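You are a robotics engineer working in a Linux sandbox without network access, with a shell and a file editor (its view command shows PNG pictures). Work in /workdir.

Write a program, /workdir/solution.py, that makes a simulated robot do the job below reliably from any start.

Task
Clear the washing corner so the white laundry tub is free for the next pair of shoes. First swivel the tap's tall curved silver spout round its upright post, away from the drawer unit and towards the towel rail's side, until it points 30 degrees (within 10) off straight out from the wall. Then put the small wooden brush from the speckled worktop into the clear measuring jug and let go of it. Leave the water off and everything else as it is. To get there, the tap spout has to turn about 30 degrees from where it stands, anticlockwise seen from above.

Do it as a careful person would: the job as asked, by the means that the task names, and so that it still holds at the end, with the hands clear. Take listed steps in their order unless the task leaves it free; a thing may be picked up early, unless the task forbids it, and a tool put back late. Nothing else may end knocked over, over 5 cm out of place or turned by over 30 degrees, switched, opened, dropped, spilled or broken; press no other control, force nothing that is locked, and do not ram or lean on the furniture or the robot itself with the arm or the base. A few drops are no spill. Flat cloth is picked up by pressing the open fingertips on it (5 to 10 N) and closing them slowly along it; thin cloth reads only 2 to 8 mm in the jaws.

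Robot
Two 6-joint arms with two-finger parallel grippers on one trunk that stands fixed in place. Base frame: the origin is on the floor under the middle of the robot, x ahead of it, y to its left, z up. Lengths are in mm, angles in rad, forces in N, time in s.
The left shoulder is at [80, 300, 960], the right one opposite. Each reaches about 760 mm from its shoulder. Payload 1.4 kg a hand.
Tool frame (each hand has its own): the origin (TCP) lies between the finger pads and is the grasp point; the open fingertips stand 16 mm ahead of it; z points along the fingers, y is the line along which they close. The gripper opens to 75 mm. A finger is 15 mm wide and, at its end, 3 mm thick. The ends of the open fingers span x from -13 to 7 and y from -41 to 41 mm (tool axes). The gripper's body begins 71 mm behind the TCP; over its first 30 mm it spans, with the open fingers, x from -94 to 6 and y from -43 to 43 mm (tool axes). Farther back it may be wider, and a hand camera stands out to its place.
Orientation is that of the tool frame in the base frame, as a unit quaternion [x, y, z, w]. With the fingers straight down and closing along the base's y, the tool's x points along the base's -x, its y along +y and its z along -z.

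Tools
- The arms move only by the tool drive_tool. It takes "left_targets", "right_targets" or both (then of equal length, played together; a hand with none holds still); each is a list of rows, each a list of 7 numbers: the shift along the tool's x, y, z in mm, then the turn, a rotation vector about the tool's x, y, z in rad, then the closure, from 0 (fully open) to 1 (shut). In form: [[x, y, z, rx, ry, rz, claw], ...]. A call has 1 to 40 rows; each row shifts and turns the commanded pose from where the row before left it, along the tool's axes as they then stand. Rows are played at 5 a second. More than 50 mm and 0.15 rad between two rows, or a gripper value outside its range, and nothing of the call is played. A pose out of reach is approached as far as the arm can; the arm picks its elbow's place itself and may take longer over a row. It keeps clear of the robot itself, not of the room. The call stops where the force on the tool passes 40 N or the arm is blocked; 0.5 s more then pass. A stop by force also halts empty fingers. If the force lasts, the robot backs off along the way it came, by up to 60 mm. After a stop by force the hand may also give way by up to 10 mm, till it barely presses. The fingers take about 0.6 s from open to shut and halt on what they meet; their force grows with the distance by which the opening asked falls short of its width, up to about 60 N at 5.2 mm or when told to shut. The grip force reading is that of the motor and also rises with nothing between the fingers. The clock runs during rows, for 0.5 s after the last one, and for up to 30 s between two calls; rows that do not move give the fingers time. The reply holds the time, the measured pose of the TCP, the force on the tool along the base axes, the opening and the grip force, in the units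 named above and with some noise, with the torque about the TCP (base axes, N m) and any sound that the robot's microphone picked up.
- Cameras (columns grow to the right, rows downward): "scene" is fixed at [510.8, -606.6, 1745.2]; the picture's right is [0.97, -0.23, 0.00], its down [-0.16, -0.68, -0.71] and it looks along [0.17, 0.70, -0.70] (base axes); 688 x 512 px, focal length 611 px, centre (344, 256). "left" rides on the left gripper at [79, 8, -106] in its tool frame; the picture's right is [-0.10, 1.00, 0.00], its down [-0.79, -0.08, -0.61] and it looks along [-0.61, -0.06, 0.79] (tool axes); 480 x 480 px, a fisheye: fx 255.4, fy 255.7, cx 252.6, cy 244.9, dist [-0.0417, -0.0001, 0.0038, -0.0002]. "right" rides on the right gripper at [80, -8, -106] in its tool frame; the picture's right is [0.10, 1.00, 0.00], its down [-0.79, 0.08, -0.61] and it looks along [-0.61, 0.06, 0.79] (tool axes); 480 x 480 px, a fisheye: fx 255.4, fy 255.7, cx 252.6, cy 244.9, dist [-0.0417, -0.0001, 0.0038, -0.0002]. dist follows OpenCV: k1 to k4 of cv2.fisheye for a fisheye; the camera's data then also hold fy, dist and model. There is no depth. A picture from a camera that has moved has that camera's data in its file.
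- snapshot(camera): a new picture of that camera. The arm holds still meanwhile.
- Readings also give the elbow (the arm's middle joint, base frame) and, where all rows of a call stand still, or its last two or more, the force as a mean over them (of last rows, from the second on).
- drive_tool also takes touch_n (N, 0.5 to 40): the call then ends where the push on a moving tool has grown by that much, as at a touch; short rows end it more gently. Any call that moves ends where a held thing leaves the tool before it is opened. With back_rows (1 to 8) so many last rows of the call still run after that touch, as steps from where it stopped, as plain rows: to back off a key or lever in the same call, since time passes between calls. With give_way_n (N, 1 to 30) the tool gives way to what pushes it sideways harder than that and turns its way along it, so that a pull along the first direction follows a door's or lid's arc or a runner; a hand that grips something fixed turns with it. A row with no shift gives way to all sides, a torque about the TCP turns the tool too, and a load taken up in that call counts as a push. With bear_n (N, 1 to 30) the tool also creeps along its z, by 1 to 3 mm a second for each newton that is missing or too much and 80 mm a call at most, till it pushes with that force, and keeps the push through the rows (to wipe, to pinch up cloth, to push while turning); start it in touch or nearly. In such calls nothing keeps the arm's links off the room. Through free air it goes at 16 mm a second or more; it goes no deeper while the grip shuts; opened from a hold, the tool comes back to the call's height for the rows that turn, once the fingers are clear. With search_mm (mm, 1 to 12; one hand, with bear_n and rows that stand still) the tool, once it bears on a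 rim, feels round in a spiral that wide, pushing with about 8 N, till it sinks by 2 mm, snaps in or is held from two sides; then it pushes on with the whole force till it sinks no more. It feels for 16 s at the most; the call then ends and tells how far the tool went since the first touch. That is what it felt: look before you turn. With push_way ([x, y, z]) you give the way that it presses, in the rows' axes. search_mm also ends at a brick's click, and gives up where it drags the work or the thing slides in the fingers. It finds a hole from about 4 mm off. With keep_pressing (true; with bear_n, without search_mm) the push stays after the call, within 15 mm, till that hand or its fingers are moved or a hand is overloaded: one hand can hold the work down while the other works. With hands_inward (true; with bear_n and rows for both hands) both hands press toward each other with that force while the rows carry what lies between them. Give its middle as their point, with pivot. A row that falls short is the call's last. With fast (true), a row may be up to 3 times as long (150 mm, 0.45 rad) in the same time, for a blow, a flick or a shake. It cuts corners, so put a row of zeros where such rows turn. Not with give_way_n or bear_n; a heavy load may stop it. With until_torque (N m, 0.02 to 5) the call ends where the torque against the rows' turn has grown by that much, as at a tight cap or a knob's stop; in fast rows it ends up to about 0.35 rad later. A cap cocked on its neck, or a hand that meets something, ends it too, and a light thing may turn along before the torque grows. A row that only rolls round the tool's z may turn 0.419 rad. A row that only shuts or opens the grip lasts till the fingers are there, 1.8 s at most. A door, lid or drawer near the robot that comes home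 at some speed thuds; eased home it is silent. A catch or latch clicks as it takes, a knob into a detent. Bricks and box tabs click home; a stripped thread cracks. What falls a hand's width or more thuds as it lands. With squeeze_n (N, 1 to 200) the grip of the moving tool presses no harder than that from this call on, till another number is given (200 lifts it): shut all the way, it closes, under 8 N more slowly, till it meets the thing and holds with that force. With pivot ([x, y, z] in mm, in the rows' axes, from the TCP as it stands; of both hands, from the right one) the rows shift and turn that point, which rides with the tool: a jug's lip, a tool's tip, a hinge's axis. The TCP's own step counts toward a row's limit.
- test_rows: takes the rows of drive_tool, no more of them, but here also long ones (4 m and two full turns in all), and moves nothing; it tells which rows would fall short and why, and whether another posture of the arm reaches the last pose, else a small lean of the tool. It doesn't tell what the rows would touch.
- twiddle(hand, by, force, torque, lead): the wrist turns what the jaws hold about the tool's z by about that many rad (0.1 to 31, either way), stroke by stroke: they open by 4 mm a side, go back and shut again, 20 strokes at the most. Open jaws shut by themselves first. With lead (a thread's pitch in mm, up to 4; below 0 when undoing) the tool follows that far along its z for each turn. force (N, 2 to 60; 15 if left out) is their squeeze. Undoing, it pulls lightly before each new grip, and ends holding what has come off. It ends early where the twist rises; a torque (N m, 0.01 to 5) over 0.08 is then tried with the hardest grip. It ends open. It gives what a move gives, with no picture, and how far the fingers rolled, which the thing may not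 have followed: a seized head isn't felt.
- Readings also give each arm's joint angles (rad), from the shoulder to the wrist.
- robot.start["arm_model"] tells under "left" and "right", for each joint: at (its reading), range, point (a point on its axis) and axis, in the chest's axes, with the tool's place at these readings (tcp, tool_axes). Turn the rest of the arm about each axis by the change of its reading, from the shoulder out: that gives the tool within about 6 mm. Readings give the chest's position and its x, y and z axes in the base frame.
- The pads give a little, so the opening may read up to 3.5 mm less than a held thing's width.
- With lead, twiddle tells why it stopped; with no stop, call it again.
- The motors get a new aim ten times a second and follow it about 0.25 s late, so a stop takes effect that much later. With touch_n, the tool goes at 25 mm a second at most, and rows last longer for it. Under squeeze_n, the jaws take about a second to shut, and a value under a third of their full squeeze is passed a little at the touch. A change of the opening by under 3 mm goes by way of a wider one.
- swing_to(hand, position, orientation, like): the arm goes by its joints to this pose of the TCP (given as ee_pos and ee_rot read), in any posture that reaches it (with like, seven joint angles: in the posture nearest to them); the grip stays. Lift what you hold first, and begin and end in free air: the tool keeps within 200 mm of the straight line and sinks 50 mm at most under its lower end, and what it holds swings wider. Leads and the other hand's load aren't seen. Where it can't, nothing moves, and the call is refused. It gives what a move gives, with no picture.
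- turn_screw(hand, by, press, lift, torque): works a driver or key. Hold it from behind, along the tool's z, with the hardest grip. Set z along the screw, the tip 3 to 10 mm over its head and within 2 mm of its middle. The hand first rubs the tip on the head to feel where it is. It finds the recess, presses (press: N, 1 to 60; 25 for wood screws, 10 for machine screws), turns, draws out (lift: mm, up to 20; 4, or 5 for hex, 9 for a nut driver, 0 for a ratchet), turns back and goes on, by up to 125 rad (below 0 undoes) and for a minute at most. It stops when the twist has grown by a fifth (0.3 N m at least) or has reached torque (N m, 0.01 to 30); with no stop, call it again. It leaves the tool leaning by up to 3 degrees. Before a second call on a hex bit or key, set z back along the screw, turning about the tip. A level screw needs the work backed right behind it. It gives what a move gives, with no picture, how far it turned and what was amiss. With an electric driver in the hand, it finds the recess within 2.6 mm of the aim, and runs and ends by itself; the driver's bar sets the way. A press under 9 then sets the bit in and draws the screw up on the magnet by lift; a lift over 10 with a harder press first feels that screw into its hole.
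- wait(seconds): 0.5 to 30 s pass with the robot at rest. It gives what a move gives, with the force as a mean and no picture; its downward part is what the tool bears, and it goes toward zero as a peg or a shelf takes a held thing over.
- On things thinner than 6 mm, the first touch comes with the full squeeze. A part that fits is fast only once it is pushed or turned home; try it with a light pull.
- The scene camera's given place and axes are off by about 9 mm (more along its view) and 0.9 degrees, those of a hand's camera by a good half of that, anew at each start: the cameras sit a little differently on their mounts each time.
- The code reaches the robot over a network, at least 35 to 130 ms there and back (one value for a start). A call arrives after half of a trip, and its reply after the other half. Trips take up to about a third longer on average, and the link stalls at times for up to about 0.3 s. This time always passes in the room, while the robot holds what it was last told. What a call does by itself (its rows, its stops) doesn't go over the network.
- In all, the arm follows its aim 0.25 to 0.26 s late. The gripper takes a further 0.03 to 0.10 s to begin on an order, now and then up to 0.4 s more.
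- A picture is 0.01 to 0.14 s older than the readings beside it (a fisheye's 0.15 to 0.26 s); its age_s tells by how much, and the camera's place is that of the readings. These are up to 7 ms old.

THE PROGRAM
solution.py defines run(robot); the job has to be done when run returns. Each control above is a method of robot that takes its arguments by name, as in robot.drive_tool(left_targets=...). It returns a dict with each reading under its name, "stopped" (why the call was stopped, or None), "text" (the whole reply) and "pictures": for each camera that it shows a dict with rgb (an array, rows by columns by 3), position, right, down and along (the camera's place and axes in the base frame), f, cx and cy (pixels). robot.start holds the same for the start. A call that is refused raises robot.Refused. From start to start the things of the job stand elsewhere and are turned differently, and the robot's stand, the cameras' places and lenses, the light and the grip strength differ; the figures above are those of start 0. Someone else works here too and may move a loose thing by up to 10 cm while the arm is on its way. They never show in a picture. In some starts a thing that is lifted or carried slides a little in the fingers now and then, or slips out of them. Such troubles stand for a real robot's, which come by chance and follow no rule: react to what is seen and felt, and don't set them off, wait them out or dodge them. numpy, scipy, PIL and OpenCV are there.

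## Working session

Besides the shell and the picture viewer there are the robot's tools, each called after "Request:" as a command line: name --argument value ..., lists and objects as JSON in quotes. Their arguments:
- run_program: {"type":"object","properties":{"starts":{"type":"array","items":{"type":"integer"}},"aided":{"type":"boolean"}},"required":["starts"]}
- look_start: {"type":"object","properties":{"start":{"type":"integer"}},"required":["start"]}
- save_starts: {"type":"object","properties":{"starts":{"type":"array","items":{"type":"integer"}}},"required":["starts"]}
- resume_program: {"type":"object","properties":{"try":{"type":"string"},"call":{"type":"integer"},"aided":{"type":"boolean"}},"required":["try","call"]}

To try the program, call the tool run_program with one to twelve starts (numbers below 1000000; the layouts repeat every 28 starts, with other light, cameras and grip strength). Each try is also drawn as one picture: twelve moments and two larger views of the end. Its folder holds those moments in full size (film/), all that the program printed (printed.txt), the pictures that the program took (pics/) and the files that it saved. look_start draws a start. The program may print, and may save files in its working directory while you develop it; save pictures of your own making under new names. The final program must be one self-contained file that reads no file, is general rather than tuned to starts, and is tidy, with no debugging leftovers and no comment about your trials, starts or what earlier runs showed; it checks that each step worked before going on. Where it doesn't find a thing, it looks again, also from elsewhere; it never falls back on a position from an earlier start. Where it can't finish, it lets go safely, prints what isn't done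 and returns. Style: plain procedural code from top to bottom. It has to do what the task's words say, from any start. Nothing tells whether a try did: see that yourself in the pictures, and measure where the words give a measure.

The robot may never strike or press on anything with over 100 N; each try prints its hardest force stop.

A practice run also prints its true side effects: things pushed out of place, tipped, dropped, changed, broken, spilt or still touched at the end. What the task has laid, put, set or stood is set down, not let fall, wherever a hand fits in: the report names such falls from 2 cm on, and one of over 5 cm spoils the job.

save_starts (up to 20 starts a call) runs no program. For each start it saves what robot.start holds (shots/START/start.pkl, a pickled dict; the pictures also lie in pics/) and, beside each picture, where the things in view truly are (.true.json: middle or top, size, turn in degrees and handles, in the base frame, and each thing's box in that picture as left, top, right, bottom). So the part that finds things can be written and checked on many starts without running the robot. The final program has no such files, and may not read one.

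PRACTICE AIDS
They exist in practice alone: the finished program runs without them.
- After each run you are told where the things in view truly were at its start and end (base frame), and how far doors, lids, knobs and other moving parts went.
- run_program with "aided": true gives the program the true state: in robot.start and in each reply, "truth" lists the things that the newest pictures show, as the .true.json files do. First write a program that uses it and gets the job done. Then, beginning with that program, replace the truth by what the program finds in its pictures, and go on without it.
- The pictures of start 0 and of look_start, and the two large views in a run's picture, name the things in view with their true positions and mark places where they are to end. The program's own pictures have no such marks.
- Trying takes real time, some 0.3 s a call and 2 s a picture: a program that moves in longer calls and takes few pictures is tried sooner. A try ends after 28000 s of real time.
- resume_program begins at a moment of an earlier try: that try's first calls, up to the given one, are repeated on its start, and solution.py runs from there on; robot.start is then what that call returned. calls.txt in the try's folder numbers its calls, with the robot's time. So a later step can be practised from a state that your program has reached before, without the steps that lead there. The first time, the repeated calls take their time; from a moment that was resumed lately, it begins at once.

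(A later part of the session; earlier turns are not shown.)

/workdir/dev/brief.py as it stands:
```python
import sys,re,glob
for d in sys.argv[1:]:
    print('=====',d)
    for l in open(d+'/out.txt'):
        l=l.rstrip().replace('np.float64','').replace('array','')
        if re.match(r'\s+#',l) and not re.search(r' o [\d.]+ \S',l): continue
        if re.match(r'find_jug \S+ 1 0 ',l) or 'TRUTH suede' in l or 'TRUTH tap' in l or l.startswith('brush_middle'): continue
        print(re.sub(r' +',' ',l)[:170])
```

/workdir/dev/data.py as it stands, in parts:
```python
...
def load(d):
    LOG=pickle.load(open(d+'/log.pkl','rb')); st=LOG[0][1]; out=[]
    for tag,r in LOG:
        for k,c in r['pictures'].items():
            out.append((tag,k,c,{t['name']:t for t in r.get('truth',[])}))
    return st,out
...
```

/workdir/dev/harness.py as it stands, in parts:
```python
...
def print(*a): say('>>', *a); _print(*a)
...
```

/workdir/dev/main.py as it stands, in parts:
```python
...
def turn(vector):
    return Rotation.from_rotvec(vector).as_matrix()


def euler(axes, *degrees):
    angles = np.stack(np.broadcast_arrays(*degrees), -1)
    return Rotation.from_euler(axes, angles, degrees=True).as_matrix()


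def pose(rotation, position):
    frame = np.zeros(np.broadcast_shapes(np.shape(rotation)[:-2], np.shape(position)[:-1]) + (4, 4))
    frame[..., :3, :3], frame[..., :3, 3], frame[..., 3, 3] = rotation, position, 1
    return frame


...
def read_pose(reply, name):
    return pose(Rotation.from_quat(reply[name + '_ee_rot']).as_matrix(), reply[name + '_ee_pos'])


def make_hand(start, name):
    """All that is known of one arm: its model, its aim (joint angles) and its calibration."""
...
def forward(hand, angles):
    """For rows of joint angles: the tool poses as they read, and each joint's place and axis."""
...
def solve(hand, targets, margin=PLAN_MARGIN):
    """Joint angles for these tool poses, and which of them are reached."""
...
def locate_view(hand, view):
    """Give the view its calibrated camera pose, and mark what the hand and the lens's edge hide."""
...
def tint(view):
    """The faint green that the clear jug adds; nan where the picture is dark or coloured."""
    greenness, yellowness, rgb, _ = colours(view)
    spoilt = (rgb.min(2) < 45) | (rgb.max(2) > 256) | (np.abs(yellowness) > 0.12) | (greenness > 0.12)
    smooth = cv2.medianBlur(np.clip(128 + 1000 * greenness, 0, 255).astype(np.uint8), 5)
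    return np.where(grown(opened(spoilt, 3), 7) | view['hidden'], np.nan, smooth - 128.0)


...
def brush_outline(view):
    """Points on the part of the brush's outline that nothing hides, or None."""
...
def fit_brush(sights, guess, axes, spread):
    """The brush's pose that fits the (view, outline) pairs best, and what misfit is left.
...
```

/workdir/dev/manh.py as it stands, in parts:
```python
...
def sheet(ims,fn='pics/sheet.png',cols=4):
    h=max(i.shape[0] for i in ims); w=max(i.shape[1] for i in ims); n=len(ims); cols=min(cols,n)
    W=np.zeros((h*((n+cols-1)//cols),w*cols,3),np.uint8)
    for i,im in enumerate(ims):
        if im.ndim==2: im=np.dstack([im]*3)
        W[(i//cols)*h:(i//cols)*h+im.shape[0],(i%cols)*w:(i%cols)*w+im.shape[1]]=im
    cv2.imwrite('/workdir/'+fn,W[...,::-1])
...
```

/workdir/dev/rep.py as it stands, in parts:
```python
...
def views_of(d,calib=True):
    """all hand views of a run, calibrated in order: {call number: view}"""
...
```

```bash
cd /workdir/dev; cat > t21.py <<'E'
from rep import *
import sys
np.set_printoptions(precision=3,suppress=True,linewidth=220)
L=pickle.load(open(sys.argv[1]+'/log.pkl','rb')); st=L[0][2]; h=make_hand(st,'left')
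cmd=forward(h,h['aim'][None])[0][0]
for i,(n,k,r) in enumerate(L):
    if n=='drive_tool' and 'left_targets' in k:
        for row in k['left_targets']: cmd=cmd@pose(turn(row[3:6]),row[:3])
        p=np.array(r['left_ee_pos']); d=p-cmd[:3,3]
        if p[0]>555 and p[2]>1000 or np.abs(d).max()>14:
            a=solve(h,cmd,0)[0][0]; q=np.array(r['left_joint angles'])[[0,1,3,4,5,6]]
            print(i,r['time_s'],p.round(),'d',d.round(),'F',np.round(r['left_wrist_force']),'dq',(q-a).round(2), 'q',q.round(2))
E
python t21.py ../runs/009_start7 | head -70; python - <<'E'
import pickle
L=pickle.load(open('/workdir/runs/009_start7/log.pkl','rb'))
print(L[141][2]['text'])
E
```

```text
43 78.0 [ 565.   82. 1126.] d [-3.  2. -1.] F [-4.  2. -2.] dq [-0.   -0.17  0.33 -0.19  0.01  0.05] q [ 0.4   0.65  0.57  1.02  1.55 -0.04]
46 83.7 [ 680.   33. 1111.] d [ -2.   0. -11.] F [-4.  2. -1.] dq [-0.    0.02 -0.01 -0.01  0.01  0.04] q [ 0.4   0.96  0.38  0.55  1.55 -0.05]
48 86.8 [ 570.   81. 1120.] d [ 2.  0. -8.] F [ 3. -2.  0.] dq [-0.   -0.1   0.23 -0.15  0.01  0.04] q [ 0.4   0.68  0.55  1.02  1.55 -0.05]
51 92.4 [ 680.   33. 1125.] d [-1. -1.  3.] F [ 3. -2.  3.] dq [ 0.   -0.    0.01 -0.04  0.01  0.04] q [ 0.4   0.93  0.42  0.5   1.55 -0.05]
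53 95.5 [ 570.   81. 1119.] d [  2.  -0. -11.] F [ 3. -2.  2.] dq [ 0.   -0.06  0.17 -0.11  0.01  0.04] q [ 0.4   0.7   0.51  1.05  1.55 -0.05]
56 101.3 [ 679.   34. 1120.] d [-2.  1.  0.] F [-4.  2. -1.] dq [-0.   -0.06  0.13 -0.1   0.01  0.04] q [ 0.4   0.89  0.49  0.47  1.55 -0.05]
58 104.5 [ 570.   81. 1118.] d [  2.  -1. -10.] F [ 5. -2.  2.] dq [-0.   -0.11  0.26 -0.16  0.01  0.04] q [ 0.4   0.67  0.56  1.01  1.55 -0.05]
61 110.2 [ 680.   34. 1119.] d [-3.  0. -0.] F [ 5. -2.  3.] dq [ 0.   -0.06  0.12 -0.09  0.01  0.04] q [ 0.4   0.9   0.48  0.47  1.55 -0.05]
91 174.1 [ 566.   84. 1120.] d [-1.  2. -5.] F [-2.  1. -3.] dq [-0.   -0.17  0.35 -0.19  0.01  0.04] q [ 0.4   0.65  0.59  1.02  1.55 -0.04]
94 179.6 [ 681.   34. 1120.] d [-1.  2. -0.] F [-5.  3. -3.] dq [-0.   -0.02  0.05 -0.05  0.01  0.04] q [ 0.4   0.93  0.42  0.51  1.55 -0.04]
96 182.7 [ 574.   80. 1118.] d [  4.  -0. -11.] F [ 4. -2.  2.] dq [-0.   -0.09  0.22 -0.15  0.01  0.04] q [ 0.4   0.69  0.55  1.01  1.55 -0.05]
99 188.3 [ 681.   34. 1117.] d [-2.  1.  1.] F [-1.  1.  0.] dq [ 0.   -0.08  0.17 -0.12  0.01  0.04] q [ 0.4   0.9   0.5   0.46  1.56 -0.04]
101 191.4 [ 574.   81. 1113.] d [  3.  -0. -12.] F [ 3. -2.  2.] dq [-0.   -0.14  0.32 -0.19  0.01  0.04] q [ 0.4   0.68  0.56  1.01  1.55 -0.05]
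104 196.9 [ 682.   33. 1121.] d [-1. -0.  2.] F [ 8. -2.  4.] dq [ 0.   -0.04  0.09 -0.08  0.01  0.04] q [ 0.4   0.92  0.45  0.48  1.56 -0.04]
106 200.0 [ 573.   82. 1119.] d [ 3.  1. -9.] F [-8.  3. -7.] dq [-0.   -0.08  0.19 -0.12  0.01  0.04] q [ 0.4   0.71  0.5   1.05  1.56 -0.05]
109 205.8 [ 680.   34. 1116.] d [-2.  1. -2.] F [-3.  2. -1.] dq [ 0.   -0.1   0.22 -0.14  0.01  0.04] q [ 0.4   0.88  0.52  0.45  1.56 -0.04]
137 264.6 [ 560.   88. 1115.] d [-2. -1. -6.] F [ 3. -1. -1.] dq [ 0.01 -0.06  0.13 -0.08  0.02  0.03] q [ 0.43  0.81  0.28  1.25  1.62 -0.21]
138 266.2 [ 565.   84. 1126.] d [-2.  0.  0.] F [-2.  0. -1.] dq [ 0.   -0.07  0.14 -0.09  0.02  0.03] q [ 0.41  0.79  0.29  1.2   1.57 -0.05]
141 272.4 [ 682.   33. 1080.] d [  1.  -2. -39.] F [19. -8. 12.] dq [ 0.01  0.13 -0.17  0.11  0.02  0.04] q [ 0.41  1.12  0.12  0.72  1.57 -0.04]
143 275.6 [ 568.   83. 1092.] d [ -1.  -1. -33.] F [ 9. -4.  8.] dq [0.01 0.04 0.02 0.   0.02 0.04] q [ 0.41  0.9   0.17  1.29  1.57 -0.04]
146 281.7 [ 679.   33. 1057.] d [ -0.   1. -62.] F [18. -8. 12.] dq [-0.    0.13 -0.12  0.13  0.01  0.04] q [ 0.41  1.12  0.16  0.73  1.56 -0.04]
149 285.2 [ 570.   80. 1081.] d [  3.  -0. -47.] F [18. -8. 13.] dq [-0.    0.13 -0.11  0.09  0.02  0.04] q [ 0.41  0.94  0.13  1.3   1.56 -0.05]
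153 288.9 [ 606.   63. 1113.] d [  1.   1. -16.] F [ 2. -0.  0.] dq [-0.   -0.    0.05 -0.04  0.02  0.04] q [ 0.41  0.92  0.19  1.06  1.56 -0.05]
183 351.6 [ 612.   59. 1108.] d [-2. -1. -3.] F [-5.  2. -3.] dq [ 0.   -0.12  0.26 -0.15  0.02  0.04] q [ 0.46  0.85  0.37  0.95  1.66 -0.41]
184 354.0 [ 627.   54. 1120.] d [-3. -1. -4.] F [-1. -0. -1.] dq [ 0.01 -0.09  0.2  -0.12  0.02  0.04] q [ 0.41  0.87  0.34  0.87  1.57 -0.05]
187 360.0 [ 735.    9. 1106.] d [-2. -2. -2.] F [-12.   4.  -3.] dq [ 0.01 -0.09  0.21 -0.15  0.02  0.04] q [ 0.41  1.07  0.48  0.03  1.56 -0.04]
189 363.1 [ 637.   53. 1112.] d [  3.  -2. -12.] F [ 3. -2.  1.] dq [ 0.   -0.11  0.28 -0.18  0.01  0.04] q [ 0.4   0.79  0.55  0.7   1.56 -0.05]
192 368.6 [ 733.   11. 1105.] d [-1. -2. -6.] F [ 8. -2.  0.] dq [ 0.   -0.1   0.24 -0.15  0.02  0.03] q [ 0.41  1.1   0.39  0.14  1.56 -0.05]
194 371.7 [ 636.   53. 1109.] d [  3.  -2. -14.] F [ 4. -1. -0.] dq [ 0.   -0.14  0.33 -0.21  0.02  0.04] q [ 0.4   0.78  0.57  0.69  1.56 -0.05]
197 377.6 [ 733.   11. 1112.] d [-3.  0.  6.] F [-3.  2.  0.] dq [ 0.   -0.11  0.23 -0.15  0.02  0.04] q [ 0.41  1.04  0.52  0.01  1.56 -0.04]
199 380.7 [ 634.   55. 1108.] d [  1.   0. -13.] F [-8.  3. -7.] dq [-0.   -0.15  0.35 -0.2   0.02  0.04] q [ 0.4   0.78  0.58  0.69  1.56 -0.05]
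202 386.7 [ 733.   12. 1113.] d [-2.  1.  3.] F [-11.   3.  -2.] dq [ 0.   -0.13  0.27 -0.17  0.02  0.04] q [ 0.4   1.04  0.51  0.02  1.56 -0.04]
229 443.4 [ 597.   72. 1107.] d [-4.  3. -2.] F [-5.  2. -2.] dq [-0.   -0.18  0.37 -0.2   0.01  0.04] q [0.34 0.77 0.49 0.96 1.46 0.37]
230 446.0 [ 628.   57. 1117.] d [ 0.  2. -7.] F [-6.  3. -4.] dq [-0.   -0.15  0.33 -0.19  0.01  0.04] q [ 0.4   0.82  0.45  0.8   1.56 -0.04]
233 451.5 [ 728.   13. 1110.] d [-1.  2.  2.] F [ 6. -2.  2.] dq [-0.   -0.03  0.06 -0.06  0.01  0.04] q [ 0.4   0.94  0.77 -0.2   1.56 -0.05]
235 454.6 [ 637.   52. 1109.] d [  4.   0. -16.] F [ 3. -2. -0.] dq [-0.   -0.04  0.14 -0.1   0.01  0.03] q [ 0.4   0.83  0.48  0.74  1.56 -0.05]
238 460.3 [ 726.   14. 1107.] d [-1.  1.  2.] F [-0. -1.  1.] dq [-0.   -0.01  0.04 -0.05  0.01  0.04] q [ 0.4   0.91  0.91 -0.38  1.56 -0.05]
240 463.6 [ 634.   54. 1117.] d [ 1.  2. -7.] F [-0.  0. -1.] dq [-0.   -0.12  0.26 -0.16  0.01  0.03] q [ 0.4   0.79  0.53  0.72  1.56 -0.05]
243 469.8 [ 733.   11. 1110.] d [-0.  2.  1.] F [ 7. -3.  2.] dq [-0.   -0.1   0.21 -0.14  0.01  0.04] q [ 0.4   1.04  0.52  0.02  1.56 -0.05]
245 472.9 [ 634.   53. 1110.] d [  4.  -1. -14.] F [ 4. -2.  1.] dq [-0.   -0.15  0.36 -0.22  0.01  0.03] q [ 0.41  0.77  0.6   0.68  1.56 -0.05]
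248 478.4 [ 724.   14. 1106.] d [-1.  1.  2.] F [0. 0. 2.] dq [ 0.   -0.01  0.04 -0.05  0.01  0.04] q [ 0.41  0.9   0.93 -0.39  1.56 -0.05]
275 534.9 [ 602.  122. 1107.] d [-1.  2. -4.] F [-7.  2. -5.] dq [-0.   -0.09  0.18 -0.11  0.02  0.04] q [0.25 0.75 0.5  1.01 1.44 0.41]
276 537.9 [ 623.   57. 1119.] d [-1.  2. -8.] F [ 4. -0.  1.] dq [-0.   -0.17  0.36 -0.21  0.01  0.05] q [ 0.4   0.79  0.49  0.8   1.56 -0.04]
279 544.2 [ 737.    7. 1108.] d [ 0. -1. -5.] F [-3.  1. -0.] dq [ 0.   -0.09  0.21 -0.15  0.01  0.03] q [ 0.41  1.13  0.35  0.1   1.56 -0.05]
281 547.4 [ 636.   53. 1115.] d [  2.   0. -11.] F [ 1.  0. -1.] dq [-0.   -0.04  0.12 -0.09  0.02  0.04] q [ 0.41  0.82  0.47  0.75  1.56 -0.05]
284 553.5 [ 732.   12. 1112.] d [-2.  2.  2.] F [ 6. -2.  2.] dq [-0.   -0.11  0.24 -0.15  0.01  0.04] q [ 0.4   1.04  0.51  0.03  1.56 -0.05]
286 556.7 [ 634.   54. 1109.] d [  3.  -1. -16.] F [ 4. -2.  1.] dq [ 0.   -0.13  0.31 -0.19  0.02  0.03] q [ 0.41  0.79  0.55  0.71  1.56 -0.05]
289 562.4 [ 734.   10. 1108.] d [-1.  1. -3.] F [-5.  2. -2.] dq [ 0.   -0.11  0.24 -0.15  0.02  0.04] q [ 0.41  1.06  0.48  0.04  1.56 -0.05]
291 565.7 [ 634.   53. 1111.] d [  3.  -0. -14.] F [-3.  1. -4.] dq [ 0.   -0.13  0.32 -0.2   0.02  0.03] q [ 0.41  0.78  0.56  0.7   1.56 -0.05]
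294 571.7 [ 734.   10. 1092.] d [  1.   0. -17.] F [-10.   4.  -4.] dq [ 0.   -0.06  0.19 -0.13  0.02  0.03] q [ 0.41  1.04  0.56 -0.    1.56 -0.05]
321 629.0 [ 598.   77. 1106.] d [-1.  2. -3.] F [-5.  1. -2.] dq [-0.   -0.15  0.32 -0.18  0.01  0.04] q [0.33 0.8  0.43 1.01 1.46 0.41]
322 631.8 [ 626.   55. 1119.] d [-2.  1. -5.] F [ 1. -1.  0.] dq [-0.   -0.12  0.26 -0.15  0.01  0.05] q [ 0.41  0.84  0.38  0.85  1.56 -0.04]
325 637.8 [ 735.    9. 1107.] d [-0. -0. -3.] F [-11.   5.  -2.] dq [ 0.   -0.1   0.23 -0.15  0.02  0.04] q [ 0.41  1.07  0.47  0.04  1.56 -0.05]
327 640.9 [ 635.   52. 1107.] d [  3.  -1. -16.] F [ 3. -1. -0.] dq [ 0.   -0.13  0.33 -0.2   0.01  0.03] q [ 0.41  0.78  0.57  0.7   1.56 -0.05]
330 647.0 [ 733.   10. 1109.] d [-1.  0. -2.] F [-10.   5.  -3.] dq [ 0.   -0.11  0.24 -0.15  0.02  0.03] q [ 0.41  1.06  0.48  0.04  1.56 -0.05]
332 650.1 [ 634.   53. 1110.] d [  3.  -1. -14.] F [ 2. -1. -1.] dq [ 0.   -0.14  0.34 -0.21  0.01  0.04] q [ 0.41  0.78  0.58  0.69  1.56 -0.05]
335 656.2 [ 734.   10. 1101.] d [-1.  0. -8.] F [-11.   5.  -3.] dq [ 0.   -0.12  0.27 -0.16  0.02  0.04] q [ 0.41  1.06  0.51  0.03  1.56 -0.05]
337 659.3 [ 634.   52. 1112.] d [  2.  -2. -10.] F [ 6. -2.  1.] dq [ 0.   -0.14  0.33 -0.2   0.01  0.04] q [ 0.41  0.78  0.56  0.7   1.56 -0.05]
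340 665.1 [ 733.    8. 1112.] d [-3. -0.  4.] F [-4.  2.  0.] dq [ 0.   -0.12  0.25 -0.15  0.01  0.04] q [ 0.41  1.06  0.48  0.03  1.56 -0.05]
367 721.7 [ 628.   56. 1117.] d [ 1. -0. -8.] F [ 5. -1.  1.] dq [-0.   -0.13  0.3  -0.18  0.01  0.05] q [ 0.4   0.83  0.42  0.83  1.56 -0.04]
368 722.7 [ 628.   56. 1116.] d [ 1. -0. -8.] F [-1.  1. -1.] dq [-0.   -0.13  0.3  -0.17  0.01  0.05] q [ 0.4   0.83  0.42  0.83  1.56 -0.04]
371 728.5 [ 739.    6. 1106.] d [ 1. -0. -7.] F [-4.  2. -1.] dq [ 0.   -0.08  0.2  -0.13  0.02  0.04] q [ 0.41  1.1   0.44  0.01  1.56 -0.05]
373 731.7 [ 633.   53. 1111.] d [  2.  -1. -15.] F [ 6. -1.  1.] dq [ 0.   -0.13  0.32 -0.19  0.01  0.03] q [ 0.41  0.78  0.56  0.71  1.56 -0.05]
376 737.9 [ 739.    6. 1107.] d [-0. -0. -3.] F [-5.  2. -1.] dq [ 0.   -0.1   0.24 -0.16  0.02  0.04] q [ 0.41  1.08  0.48 -0.02  1.56 -0.05]
378 741.0 [ 634.   52. 1107.] d [  2.  -1. -15.] F [-0. -0. -2.] dq [ 0.   -0.15  0.36 -0.22  0.01  0.03] q [ 0.41  0.77  0.6   0.68  1.56 -0.05]
381 746.0 [ 739.    6. 1115.] d [-0.  0.  0.] F [-1.  0.  1.] dq [ 0.   -0.08  0.19 -0.13  0.02  0.03] q [ 0.41  1.14  0.34  0.06  1.56 -0.05]
383 749.1 [ 635.   52. 1112.] d [  2.  -1. -16.] F [-1.  1. -3.] dq [ 0.   -0.05  0.15 -0.1   0.01  0.03] q [ 0.41  0.82  0.5   0.74  1.56 -0.05]
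386 754.8 [ 736.    7. 1116.] d [-1. -0.  2.] F [-0. -0.  1.] dq [ 0.   -0.11  0.23 -0.16  0.02  0.04] q [ 0.41  1.08  0.47 -0.01  1.56 -0.05]
time_s: 272.4
left_ee_pos: [681.9, 33.4, 1079.8]
left_ee_rot: [0.187, 0.808, -0.102, 0.55]
left_wrist_force: [18.7, -8.3, 11.9]
left_ft_torque: [0.01, 0.03, 0.02]
left_opening: 32.9
left_grip_force: 28.8
left_joint angles: [0.407, 1.124, 0.0, 0.115, 0.716, 1.566, -0.045]
left_elbow: [297.0, 197.9, 1073.9]
right_ee_pos: [639.0, -228.6, 1132.0]
right_ee_rot: [0.636, -0.56, -0.056, -0.529]
right_wrist_force: [-2.2, -0.3, -1.6]
right_ft_torque: [0.0, -0.06, -0.01]
right_opening: 75.0
right_grip_force: 0.1
right_joint angles: [-0.047, 0.845, 0.0, 0.339, 1.119, 0.709, -1.342]
right_elbow: [277.1, -310.0, 1135.0]
left joints allow a turn about the tool's z of: [1.92, -2.094]
chest position: [-0.2, 0.0, 960.1]
chest axes: [[1.0, 0.0, 0.0], [0.0, 1.0, 0.0], [0.0, 0.0, 1.0]]
```

```bash
cd /workdir/dev; cat > t22.py <<'E'
from rep import *
import sys
np.set_printoptions(precision=3,suppress=True,linewidth=220)
L=pickle.load(open(sys.argv[1]+'/log.pkl','rb')); st=L[0][2]; h=make_hand(st,'left')
print(h['limits']); print(h['points']); print(h['axes']); print(h['rest'])
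for e in np.arange(0,1.01,0.1):
    a=h['rest'].copy(); a[2]=e
    f,p,ax=forward(h,a[None]); print(round(e,1), np.linalg.norm((p[0,3]-p[0,1])[[0,2]]).round(1))
cmd=forward(h,h['aim'][None])[0][0]
for i,(n,k,r) in enumerate(L):
    if n=='drive_tool' and 'left_targets' in k:
        for row in k['left_targets']: cmd=cmd@pose(turn(row[3:6]),row[:3])
        if i in(42,43,46,48,135,137,138,141,143,146,149,153):
            q=np.array(r['left_joint angles'])[[0,1,3,4,5,6]]
            f=forward(h,q[None])[0][0]; rp=read_pose(r,'left')
            print(i,q,'fk-read',(f-rp)[:3,3].round(1),'rot',np.degrees(Rotation.from_matrix(f[:3,:3]@rp[:3,:3].T).as_rotvec()).round(1),'read-cmd rot',np.degrees(Rotation.from_matrix(rp[:3,:3]@cmd[:3,:3].T).as_rotvec()).round(1), r['left_elbow'], r['left_ft_torque'])
E
python t22.py ../runs/009_start7
```

```text
[[-2.583  3.019]
 [-1.536  2.059]
 [ 0.035  3.054]
 [-1.536  1.536]
 [ 0.035  3.107]
 [-2.059  2.059]]
[[  59.8  300.   919.2]
 [  79.8  299.9  960.1]
 [ 198.5  299.1 1195.9]
 [ 440.8  297.7 1125.7]
 [ 480.3  297.5 1051.7]
 [ 440.8  297.4 1016.4]]
[[ 0.     0.    -1.   ]
 [ 0.006  1.     0.   ]
 [ 0.006  1.     0.   ]
 [ 0.006  1.     0.   ]
 [ 1.    -0.006 -0.   ]
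 [ 0.     0.008  1.   ]]
[ 0.006  0.467  1.626  1.049  1.563 -0.005]
0.0 512.6
0.1 515.0
0.2 516.2
0.3 516.0
0.4 514.6
0.5 511.9
0.6 507.9
0.7 502.7
0.8 496.2
0.9 488.4
1.0 479.4
42 [0.363 0.628 0.616 1.077 1.477 0.208] fk-read [-0.9 -0.4  0.4] rot [0.  0.1 0.1] read-cmd rot [ 0.1  0.6 -0. ] [224.1, 238.0, 1173.9] [-0.01, 0.09, -0.04]
43 [ 0.405  0.651  0.571  1.025  1.55  -0.042] fk-read [-0.3 -0.3  0.1] rot [-0.  0. -0.] read-cmd rot [-0.1  0.7  0.4] [226.1, 229.0, 1169.9] [-0.05, 0.04, 0.0]
46 [ 0.405  0.955  0.384  0.546  1.552 -0.051] fk-read [-0.   0.4  0.6] rot [ 0. -0. -0.] read-cmd rot [0.8 1.8 0. ] [276.0, 207.1, 1112.0] [-0.04, 0.01, 0.0]
48 [ 0.403  0.675  0.553  1.019  1.55  -0.054] fk-read [-0.   0.5  0.2] rot [-0.1 -0.   0. ] read-cmd rot [ 0.4  0.5 -0.2] [230.1, 226.9, 1166.0] [0.0, -0.06, -0.04]
135 [ 0.621  0.937  0.852  1.347  1.955 -1.728] fk-read [ 0.2 -0.5  0. ] rot [-0.   0.  -0.1] read-cmd rot [ 0.2  0.5 -0. ] [248.9, 164.9, 1116.0] [0.03, -0.05, 0.05]
137 [ 0.433  0.806  0.276  1.246  1.618 -0.211] fk-read [-0.3 -0.1  0.3] rot [-0.  -0.  -0.1] read-cmd rot [ 1.4  0.8 -0. ] [251.0, 212.0, 1143.1] [0.1, 0.09, 0.0]
138 [ 0.407  0.789  0.29   1.196  1.566 -0.054] fk-read [-0.2 -0.3 -0.5] rot [ 0.1  0.1 -0. ] read-cmd rot [ 0.8 -0.1 -0.1] [250.0, 217.8, 1146.0] [0.05, -0.08, -0.01]
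141 [ 0.407  1.124  0.115  0.716  1.566 -0.045] fk-read [-0.5 -0.1  0.1] rot [-0.   0.  -0.1] read-cmd rot [2.6 5.5 0.3] [297.0, 197.9, 1073.9] [0.01, 0.03, 0.02]
143 [ 0.407  0.904  0.168  1.288  1.566 -0.045] fk-read [-0.4 -0.  -0.1] rot [ 0.   0.1 -0. ] read-cmd rot [2.4 4.7 0.1] [269.1, 209.9, 1123.0] [-0.04, -0.01, -0.04]
146 [ 0.408  1.124  0.162  0.731  1.56  -0.045] fk-read [-0.4 -0.2  0.1] rot [0. 0. 0.] read-cmd rot [3.9 8.8 0.2] [297.0, 198.0, 1074.0] [0.08, 0.09, 0.03]
149 [ 0.408  0.941  0.134  1.304  1.562 -0.049] fk-read [-0.5  0.4  0.3] rot [0.1 0.1 0. ] read-cmd rot [3.6 7.5 0.1] [274.1, 206.9, 1114.9] [-0.01, -0.02, -0.01]
153 [ 0.41   0.915  0.19   1.065  1.562 -0.047] fk-read [-0.5  0.   0.3] rot [ 0.  0. -0.] read-cmd rot [1.2 2.1 0.4] [269.9, 208.9, 1120.9] [-0.01, 0.02, -0.02]
```

```bash
cd /workdir; python dev/brief.py runs/009_start2 | sed -n 5,60p; python dev/brief.py runs/009_start18 | grep -v "find_jug\|map_work\|find_handle" | sed -n 6,60p
```

```text
>> The spout stands at 0 degrees.
find_spout 0.2s [ 993.9 -296. 940.9 0. ] err [-1.1 4. -9.1 0. ]
find_spout 0.7s [ 994.9 -298. 942.9 28.2] err [-0.1 2. -7.1 -0. ]
>> The spout stands at 28 degrees.
mount_shift 0.0s [10.9 -3. 5.8]
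find_lying_brush 0.4s [519. 69.4 886.1] -0 up 1.0 err (([-1. , -0.6, 1.1]), (-0.3))
find_jug 0.4s 3 250 [587.9 183. 869.2] 10.1 err [-0.7 0.4 -0.8]
find_handle 0.0s 24 22.0
map_worktop 0.1s 464 15 869.2
find_jug 0.1s 1 24 [591.9 200. 867.2] 4.6 err [ 3.3 17.4 -2.8]
find_lying_brush 0.4s [519. 69.4 886. ] -0 up 1.0 err (([-1. , -0.6, 1. ]), (-0.3))
plan_pinch 0.9s [504.1 69.5 885.8] z [ 67. -0. -74.] x [-74. 0. -67.] False
find_lying_brush 0.1s [518.8 71.4 887.2] -1 up 1.0 err (([-1.2, 1.4, 2.2]), (-1.2))
find_jug 0.1s 1 130 [472.9 309. 868.2] 6.4 err [-115.7 126.4 -1.8]
plan_pinch 0.8s [503.9 71.7 887.2] z [ 67. -1. -74.] x [-74. 2. -67.] False
find_lying_brush 0.2s [521.2 72.5 885.6] -0 up 1.0 err (([1.2, 2.5, 0.6]), (-0.1))
check_grip 0.1s [-14.3 0. 10.3] t -40 world err [4.1 1.3 2. ] offs [ 0.3 -0. -0. -0.5 -0.4 0.3]
plan_set_down 1.1s [534.9 331.8 887.9] z [ 19. -62. -76.] x [-22. 73. -65.]
find_jug 0.4s 3 250 [587.9 182. 870.2] 10.1 err [-0.7 -0.6 0.2]
find_handle 0.0s 24 22.0
map_worktop 0.1s 464 13 869.2
find_jug 0.1s 1 24 [588.9 185. 870.2] 5.1 err [0.3 2.4 0.2]
find_lying_brush 0.3s [540.7 317.8 882.6] -74 up 1.0 err (([ 1.7, -0.2, -2.4]), (-2.2))
plan_pinch 0.1s [530.7 353.3 881.2] z [ 10. -36. -93.] x [ 25. -89. 37.] True
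find_lying_brush 0.1s [540.1 314.7 889.9] -72 up 1.0 err (([ 1.1, -3.3, 4.9]), (-0.4))
find_jug 0.1s 1 130 [586.9 191. 866.2] 7.0 err [-1.7 8.4 -3.8]
plan_pinch 0.1s [529. 349.8 889.3] z [ 11. -36. -93.] x [ 28. -88. 37.] True
find_lying_brush 0.1s [540.1 314.8 888. ] -72 up 1.0 err (([ 1.1, -3.2, 3. ]), (-0.4))
check_grip 0.1s [32.1 -0.6 13.6] t 19 world err [ 1.5 -1.6 2.7] offs [ 0.2 -0. -0. -0.6 -0.3 0.2]
check_grip 0.1s [32.1 -0.5 14.3] t 16 world err [ 2. -0.7 -2.5] offs [ 0.2 -0. -0. -0.6 -0.3 0.2]
find_jug 0.1s 1 130 [590.9 180. 869.2] 7.6 err [ 2.3 -2.6 -0.8]
find_jug 0.1s 1 24 [588.9 187. 870.2] 4.8 err [0.3 4.4 0.2]
plan_lowering 2.2s [608.5 176. 968.2] z [ 63. -14. -77.] x [-75. 17. -64.] from 1120.0 fall 13.0
check_grip 0.1s [29.8 -0.8 20.6] t 4 world err [ 8.6 -3.1 -2.7] offs [ 0.1 -0. -0. -0.6 -0.3 0.1]
check_grip 0.1s [32. -0.5 14.5] t 16 world err [ 2.7 0.7 -2.9] offs [ 0.2 -0. -0. -0.6 -0.3 0.2]
find_jug 0.1s 1 130 [591.9 181. 868.2] 7.1 err [ 3.3 -1.6 -1.8]
find_jug 0.1s 1 24 [589.9 193. 868.2] 4.3 err [ 1.3 10.4 -1.8]
plan_lowering 2.4s [609.5 177.1 967.2] z [ 63. -14. -77.] x [-75. 17. -64.] from 1119.0 fall 13.0
check_grip 0.1s [29.5 -0.9 20.4] t 3 world err [ 9.5 -1.2 -2.3] offs [ 0.1 -0. -0. -0.5 -0.3 0.1]
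check_grip 0.1s [31.8 -0.5 14.2] t 15 world err [ 2.2 0.9 -2.4] offs [ 0. -0. -0. -0.5 -0.3 0. ]
find_jug 0.1s 1 130 [589.9 182. 870.2] 7.5 err [ 1.3 -0.6 0.2]
find_jug 0.1s 1 24 [588.9 193. 869.2] 6.9 err [ 0.3 10.4 -0.8]
plan_lowering 2.3s [607.5 178.1 969.2] z [ 63. -14. -77.] x [-75. 17. -64.] from 1121.0 fall 14.0
check_grip 0.1s [29.6 -0.8 21. ] t 4 world err [10. 0.3 -1.9] offs [ 0.1 -0. -0. -0.5 -0.3 0.1]
check_grip 0.1s [32.1 -0.5 14.7] t 17 world err [ 2.4 1.1 -2.6] offs [ 0.1 -0. -0. -0.5 -0.3 0.1]
find_jug 0.1s 1 130 [600.9 173. 874.2] 6.5 err [12.3 -9.6 4.2]
find_jug 0.1s 1 24 [591.9 203. 864.2] 3.8 err [ 3.3 20.4 -5.8]
plan_lowering 2.4s [618.4 168.9 973.2] z [ 63. -15. -77.] x [-75. 17. -64.] from 1125.0 fall 13.0
check_grip 0.1s [28.3 -0.7 21.8] t -2 world err [10.1 -2.8 -1.6] offs [ 0.1 -0. -0. -0.5 -0.4 0.1]
plan_set_down 1.4s [525. 336. 911.8] z [ -2. 3. -100.] x [ 52. -85. -4.]
find_jug 0.4s 3 250 [586.9 183. 870.2] 10.0 err [-1.7 0.4 0.2]
find_handle 0.0s 24 22.0
map_worktop 0.1s 464 15 869.2
find_jug 0.1s 1 24 [588.9 191. 872.2] 6.4 err [0.3 8.4 2.2]
find_lying_brush 0.3s [541.7 312.3 885.6] -59 up 1.0 err (([-0.3, -0.7, 0.6]), (-0.6))
plan_pinch 0.1s [522.6 343.7 884.5] z [ 19. -32. -93.] x [ 48. -79. 37.] True
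find_spout 0.2s [ 990.9 -295.8 939.9 0.6] err [ -4.1 4.2 -10.1 0.6]
find_spout 0.8s [ 994.9 -294.8 935.9 28.5] err [ -0.1 5.2 -14.1 1.2]
>> The spout stands at 28 degrees.
mount_shift 0.0s [-6.2 -4.1 -1.8]
find_lying_brush 0.4s [572.2 21.4 884.9] -2 up 1.0 err (([ 9.2, -18.6, -0.1]), (2.3))
find_lying_brush 0.4s [572.2 21.3 884.9] -2 up 1.0 err (([ 9.2, -18.7, -0.1]), (2.3))
plan_pinch 0.9s [561.5 21.7 881.6] z [ 44. -1. -90.] x [-90. 3. -44.] False
find_lying_brush 0.1s [562.6 25.8 899.8] -4 up 1.0 err (([ -0.4, -14.2, 14.8]), (0.3))
plan_pinch 0.8s [551.9 26.5 900.9] z [ 44. -3. -90.] x [-90. 6. -44.] False
find_lying_brush 0.1s [560.9 27.2 899.4] -4 up 1.0 err (([ -2.1, -12.8, 14.4]), (-0.2))
check_grip 0.1s [-9.9 0.2 6.1] t -26 world err [ 0.2 -11.9 13.5] offs [-0.1 0.3 0.3 4.4 0. 2.7]
plan_set_down 1.1s [546.9 308.1 883.8] z [ 11. -43. -90.] x [-23. 87. -44.]
find_lying_brush 0.3s [550.6 293.7 891.2] 101 up 1.0 err (([ 8.6, -2.3, 6.2]), (-3.1))
plan_pinch 0.1s [543.6 329.8 889.3] z [ 7. -37. -93.] x [ 18. -91. 37.] True
find_lying_brush 0.1s [539.1 299.6 881.6] -76 up -1.0 err (([-2.9, 3.6, -3.4]), (-0.3))
plan_pinch 0.1s [530.4 335.4 883.6] z [ 9. -36. -93.] x [ 22. -90. 37.] True
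find_lying_brush 0.1s [538.7 302.4 893.9] -76 up 1.0 err (([-3.3, 6.4, 8.9]), (0.2))
>> The brush has been moved.
find_lying_brush 0.3s [549.4 294.2 889. ] 102 up 1.0 err (([ 7.4, -1.8, 4. ]), (-1.9))
plan_pinch 0.1s [541.6 330.2 886.7] z [ 8. -37. -93.] x [ 20. -91. 37.] True
find_lying_brush 0.1s [539. 299.7 881.6] -76 up -1.0 err (([-3. , 3.7, -3.4]), (-0.2))
plan_pinch 0.1s [530.3 335.5 883.6] z [ 9. -36. -93.] x [ 22. -90. 37.] True
find_lying_brush 0.1s [538.2 302. 893.8] -76 up 1.0 err (([-3.8, 6. , 8.8]), (-0.1))
>> The brush has been moved.
find_lying_brush 0.3s [549.8 296.7 887. ] 98 up 1.0 err (([7.8, 0.7, 2. ]), (-5.8))
plan_pinch 0.1s [544.6 333.1 880.2] z [ 5. -37. -93.] x [ 13. -92. 37.] True
find_lying_brush 0.1s [539.5 300.1 881.5] -76 up -1.0 err (([-2.5, 4.1, -3.5]), (-0.2))
plan_pinch 0.1s [530.7 335.9 883.4] z [ 9. -36. -93.] x [ 22. -90. 37.] True
 TRUTH kettle switch [624.0, 370.0, 908.0] None None 0.0
 TRUTH kettle [696.0, 439.0, 984.0] -60.0 0 None
 TRUTH kettle lid [682.0, 463.0, 1085.0] None None -0.0
find_lying_brush 0.1s [538.4 302.5 893.3] -76 up 1.0 err (([-3.6, 6.5, 8.3]), (0.1))
>> The brush has been moved.
find_lying_brush 0.4s [549.7 294.2 887.3] 102 up 1.0 err (([ 7.7, -1.8, 2.3]), (-1.5))
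plan_pinch 0.1s [541.7 330.2 885.6] z [ 8. -37. -93.] x [ 20. -91. 37.] True
find_lying_brush 0.1s [538.7 299.7 881.3] -76 up -1.0 err (([-3.3, 3.7, -3.7]), (-0.5))
plan_pinch 0.1s [530.1 335.5 883.2] z [ 9. -36. -93.] x [ 22. -90. 37.] True
find_lying_brush 0.1s [538.2 302.4 894. ] 104 up 1.0 err (([-3.8, 6.4, 9. ]), (0.1))
>> The brush has been moved.
find_lying_brush 0.3s [548.6 294.2 890.9] 102 up 1.0 err (([ 6.6, -1.8, 5.9]), (-2.4))
plan_pinch 0.1s [541.2 330.3 889.1] z [ 8. -37. -93.] x [ 19. -91. 37.] True
find_lying_brush 0.1s [539.1 299.3 882.6] -76 up -1.0 err (([-2.9, 3.3, -2.4]), (-0.4))
plan_pinch 0.1s [530.4 335.1 884.5] z [ 9. -36. -93.] x [ 22. -90. 37.] True
find_lying_brush 0.1s [538.1 302.7 893.4] -76 up 1.0 err (([-3.9, 6.7, 8.4]), (0.1))
check_grip 0.1s [35.7 -0.8 17. ] t 26 world err [-3.9 3.8 7.9] offs [0.4 0.4 0.4 4.5 0.4 3. ]
check_grip 0.1s [37. -0.7 17.8] t 28 world err [-5.4 -6.3 18. ] offs [0.3 0.4 0.4 4.5 0.4 2.9]
plan_lowering 1.9s [588.3 161.5 981.2] z [ 62. -16. -77.] x [-74. 19. -64.] from 1128.0 fall 18.0
check_grip 0.1s [36.4 -0.7 19.5] t 27 world err [-6.5 -5.5 19.7] offs [0.4 0.4 0.4 4.6 0.4 3. ]
 TRUTH measuring jug [556.0, 174.0, 942.0] 179.0 0 None
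>> Done: the spout is turned and the brush is in the jug.
```

```bash
cd /workdir/dev; cat > t23.py <<'E'
from rep import *
import sys
np.set_printoptions(precision=1,suppress=True,linewidth=220)
for d in sys.argv[1:]:
    V,H,L=views_of(d); h=H['left']; print(d,np.degrees(h['offsets']),h['mount shift'])
    def shift(q): return (forward(h,(q+h['offsets'])[None])[0][0]-forward(h,q[None])[0][0])[:3,3]
    home=shift(h['rest']); print(' home',home)
    q=None; seen=set()
    for i,(n,k,r) in enumerate(L):
        if n=='drive_tool': q=np.array(r['left_joint angles'])[[0,1,3,4,5,6]]; o=r['left_opening']
        if i in V and V[i]['hand']=='left' and o>45 and 'suede brush' in V[i]['truth']:
            v=V[i]; locate_view(h,v); t=v['truth']['suede brush']
            if t['centre'][2]>890 or t['tilt']>5: continue
            key=tuple((v['tool'][:3,3]/40).round())
            if key in seen: continue
            seen.add(key)
            dist=np.linalg.norm(v['tool'][:3,3]-t['centre'])
            ol=brush_outline(v)
            if ol is None: continue
            g=pose(euler('ZX',t['yaw'],0),t['centre'])
            b,c=fit_brush([(v,ol)],g,np.eye(3),[40,40,40 if dist<130 else 0.01,1,1,10])
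            print('  ',i,v['tool'][:3,3].round(),'d %.0f'%dist,'err',b[:3,3]-t['centre'],'pred',-(shift(q)-home),'raw',-shift(q),'%.2f'%c)
E
python t23.py ../runs/009_start18 ../runs/009_start10 ../runs/009_start7 ../runs/008_start0 2>&1 | cut -c1-150
```

```text
../runs/009_start18 [0.3 0.4 0.4 4.6 0.4 2.9] [-6.2 -4.1 -1.8]
 home [-21.5  -2.8   1.1]
   23 [ 459.  200. 1113.] d 298 err [  9. -15.   0.] pred [-3.1 -4.2 12.3] raw [18.4 -1.4 11.2] 0.25
   25 [ 476.   40. 1114.] d 245 err [  6.4 -48.8   0. ] pred [-6.8 -9.3 13.9] raw [14.7 -6.5 12.7] 4.45
   27 [ 470.  340. 1116.] d 390 err [ 6.3 -6.9 -0. ] pred [-2.4  3.  11.4] raw [19.1  5.8 10.3] 1.25
   32 [560.  23. 944.] d 61 err [ -0.4 -13.9  15. ] pred [-3.6 -9.  12.7] raw [17.9 -6.2 11.6] 0.11
   35 [551.  28. 907.] d 28 err [ -2.  -12.7  14.4] pred [-2.8 -9.5 11.5] raw [18.7 -6.7 10.3] 0.25
   48 [ 461.  201. 1117.] d 263 err [ 9.3 -5.7  0. ] pred [-3.2 -4.  12.6] raw [18.3 -1.2 11.5] 0.54
   57 [542. 331. 948.] d 73 err [-3.2  3.8 10.2] pred [-6.   3.5  6. ] raw [15.5  6.3  4.8] 0.11
   60 [529. 332. 896.] d 40 err [-3.4  6.5  8.8] pred [-5.3  3.7  5.9] raw [16.2  6.5  4.7] 0.15
   82 [ 471.  341. 1116.] d 246 err [10.9 -0.1  0. ] pred [-2.5  3.1 11.4] raw [19.   5.9 10.3] 0.60
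   117 [539. 328. 953.] d 75 err [-3.   3.2 11.3] pred [-6.   3.4  6.2] raw [15.4  6.1  5.1] 0.12
../runs/009_start10 [ 0.1 -0.1 -0.1 -0.7  0.5  0.3] [ 0.1 -0.2 -0.7]
 home [ 3.4  0.5 -0. ]
   23 [ 457.  203. 1120.] d 321 err [-0.5 -0.1  0. ] pred [ 0.6  0.8 -1.8] raw [-2.8  0.3 -1.8] 0.11
   25 [ 478.   42. 1123.] d 301 err [1.8 2.2 0. ] pred [ 1.2  1.8 -2.5] raw [-2.2  1.3 -2.5] 0.04
   27 [ 474.  337. 1117.] d 375 err [-0.8  0.8  0. ] pred [ 0.8 -0.3 -1.6] raw [-2.6 -0.8 -1.6] 0.11
   32 [619. 102. 948.] d 71 err [0.2 2.4 1.3] pred [ 1.1  1.5 -3. ] raw [-2.3  1.  -3. ] 0.10
   35 [630. 105. 905.] d 30 err [1.3 0.6 0.9] pred [ 1.1  1.6 -3. ] raw [-2.4  1.1 -3. ] 0.18
   49 [ 462.  199. 1117.] d 267 err [0.1 2.  0. ] pred [ 0.6  0.8 -1.8] raw [-2.8  0.3 -1.8] 0.08
   53 [ 473.  343. 1119.] d 331 err [-0.3  3.1 -0. ] pred [ 0.8 -0.4 -1.6] raw [-2.6 -0.9 -1.6] 0.21
   58 [553. 103. 944.] d 71 err [0.9 1.1 4.5] pred [ 1.   1.8 -2. ] raw [-2.4  1.3 -2. ] 0.11
   61 [547. 109. 895.] d 39 err [1.4 1.3 1.3] pred [ 0.9  1.9 -2. ] raw [-2.6  1.4 -2. ] 0.12
../runs/009_start7 [-0.  -0.1 -0.1 -1.6  0.7  2.6] [ 1.1 -2.4 -3.2]
 home [7.7 0.2 0. ]
   23 [ 456.  202. 1120.] d 266 err [-2.3  4.2  0. ] pred [ 1.6  1.4 -3.9] raw [-6.1  1.2 -3.9] 0.06
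   25 [ 476.   41. 1123.] d 244 err [-1.1  3.4  0. ] pred [ 2.   3.4 -5.8] raw [-5.7  3.2 -5.8] 0.08
   27 [ 474.  341. 1116.] d 345 err [-0.9  6.6 -0. ] pred [ 2.7 -1.4 -3.5] raw [-4.9 -1.6 -3.5] 0.06
   32 [503. 128. 941.] d 69 err [-1.8 -1.   3.8] pred [-1.1 -0.7 -0.6] raw [-8.8 -0.9 -0.7] 0.09
   35 [502. 123. 909.] d 43 err [-1.6 -1.1  3. ] pred [-1.2 -0.6 -0.8] raw [-8.9 -0.8 -0.8] 0.14
   71 [ 463.  197. 1117.] d 270 err [-2.9  5.4 -0. ] pred [ 1.6  1.5 -3.9] raw [-6.1  1.2 -3.9] 0.05
   75 [ 473.  340. 1116.] d 351 err [-2.4  6.1 -0. ] pred [ 2.8 -1.4 -3.5] raw [-4.9 -1.6 -3.5] 0.07
   80 [540. 127. 943.] d 71 err [-2.3 -2.1  3.7] pred [-1.1 -1.1 -1.5] raw [-8.8 -1.3 -1.5] 0.12
   128 [518.  96. 943.] d 68 err [3.  2.1 2.1] pred [ 3.   1.  -3.4] raw [-4.7  0.7 -3.5] 0.13
   131 [520.  96. 907.] d 41 err [ 3.   1.6 -0. ] pred [ 2.8  1.1 -3.3] raw [-4.9  0.8 -3.4] 0.11
   174 [546.  45. 938.] d 64 err [3.  1.9 1. ] pred [ 3.3  0.9 -4.3] raw [-4.4  0.6 -4.3] 0.10
   266 [525. 286. 946.] d 73 err [-1.3 -3.6  4.1] pred [-0.3 -3.6 -0.8] raw [-8.  -3.8 -0.8] 0.10
   269 [525. 280. 910.] d 43 err [-1.5 -3.4  1.3] pred [-0.5 -3.5 -0.8] raw [-8.2 -3.8 -0.8] 0.10
   312 [533. 157. 942.] d 70 err [-1.3 -2.   2.4] pred [-1.  -1.5 -1.5] raw [-8.7 -1.8 -1.5] 0.09
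   315 [531. 152. 909.] d 43 err [-1.5 -1.6  1.4] pred [-1.2 -1.5 -1.5] raw [-8.9 -1.7 -1.5] 0.11
../runs/008_start0 [ 0.   0.1  0.1  0.7  1.5 -2.7] [ 0.3  7.3 -4.2]
 home [-3.1  6.2  0.2]
   23 [ 460.  202. 1120.] d 276 err [ 1.  -1.3  0. ] pred [-2.  -0.4  1.9] raw [ 1.1 -6.6  1.7] 0.06
   25 [ 478.   41. 1120.] d 241 err [3.2 1.  0. ] pred [-3.1 -0.7  2.1] raw [ 0.  -6.9  1.9] 0.14
   27 [ 473.  341. 1116.] d 359 err [0.5 0.5 0. ] pred [-1.1  0.8  2.5] raw [ 2.  -5.4  2.2] 0.11
   32 [516.  70. 943.] d 59 err [-2.3  0.7  2.7] pred [-2.1 -0.8  1.5] raw [ 1.  -7.   1.3] 0.16
   35 [509.  72. 918.] d 35 err [-2.3 -0.4  7.3] pred [-2.1 -0.9  1.3] raw [ 1.  -7.1  1. ] 0.14
   49 [ 463.  199. 1115.] d 254 err [3.1 0.6 0. ] pred [-2.  -0.3  2. ] raw [ 1.1 -6.6  1.8] 0.16
   58 [529. 152. 949.] d 74 err [0.  0.7 7.1] pred [1.1 3.1 4. ] raw [ 4.2 -3.2  3.8] 0.10
   61 [523. 153. 906.] d 44 err [0. 1. 5.] pred [1.2 3.1 3.9] raw [ 4.3 -3.2  3.7] 0.09
```

```bash
cd /workdir; cd dev; cat > t24.py <<'E'
from rep import *
V,H,L=views_of('/workdir/runs/009_start2')
ks=[i for i in V if V[i]['hand']=='right' and i>22][:2]+[i for i in V if V[i]['hand']=='left' and i>60][2:4]
print(ks)
ims=[];ts=[]
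for i in ks:
    v=V[i]; ims.append(v['rgb']); t=tint(v); ts.append(np.nan_to_num(np.clip(100+4*t,0,255)).astype(np.uint8))
sheet(ims+ts)
E
rm -f ../pics/sheet.png; python t24.py
```

```text
[29, 33, 72, 74]
```

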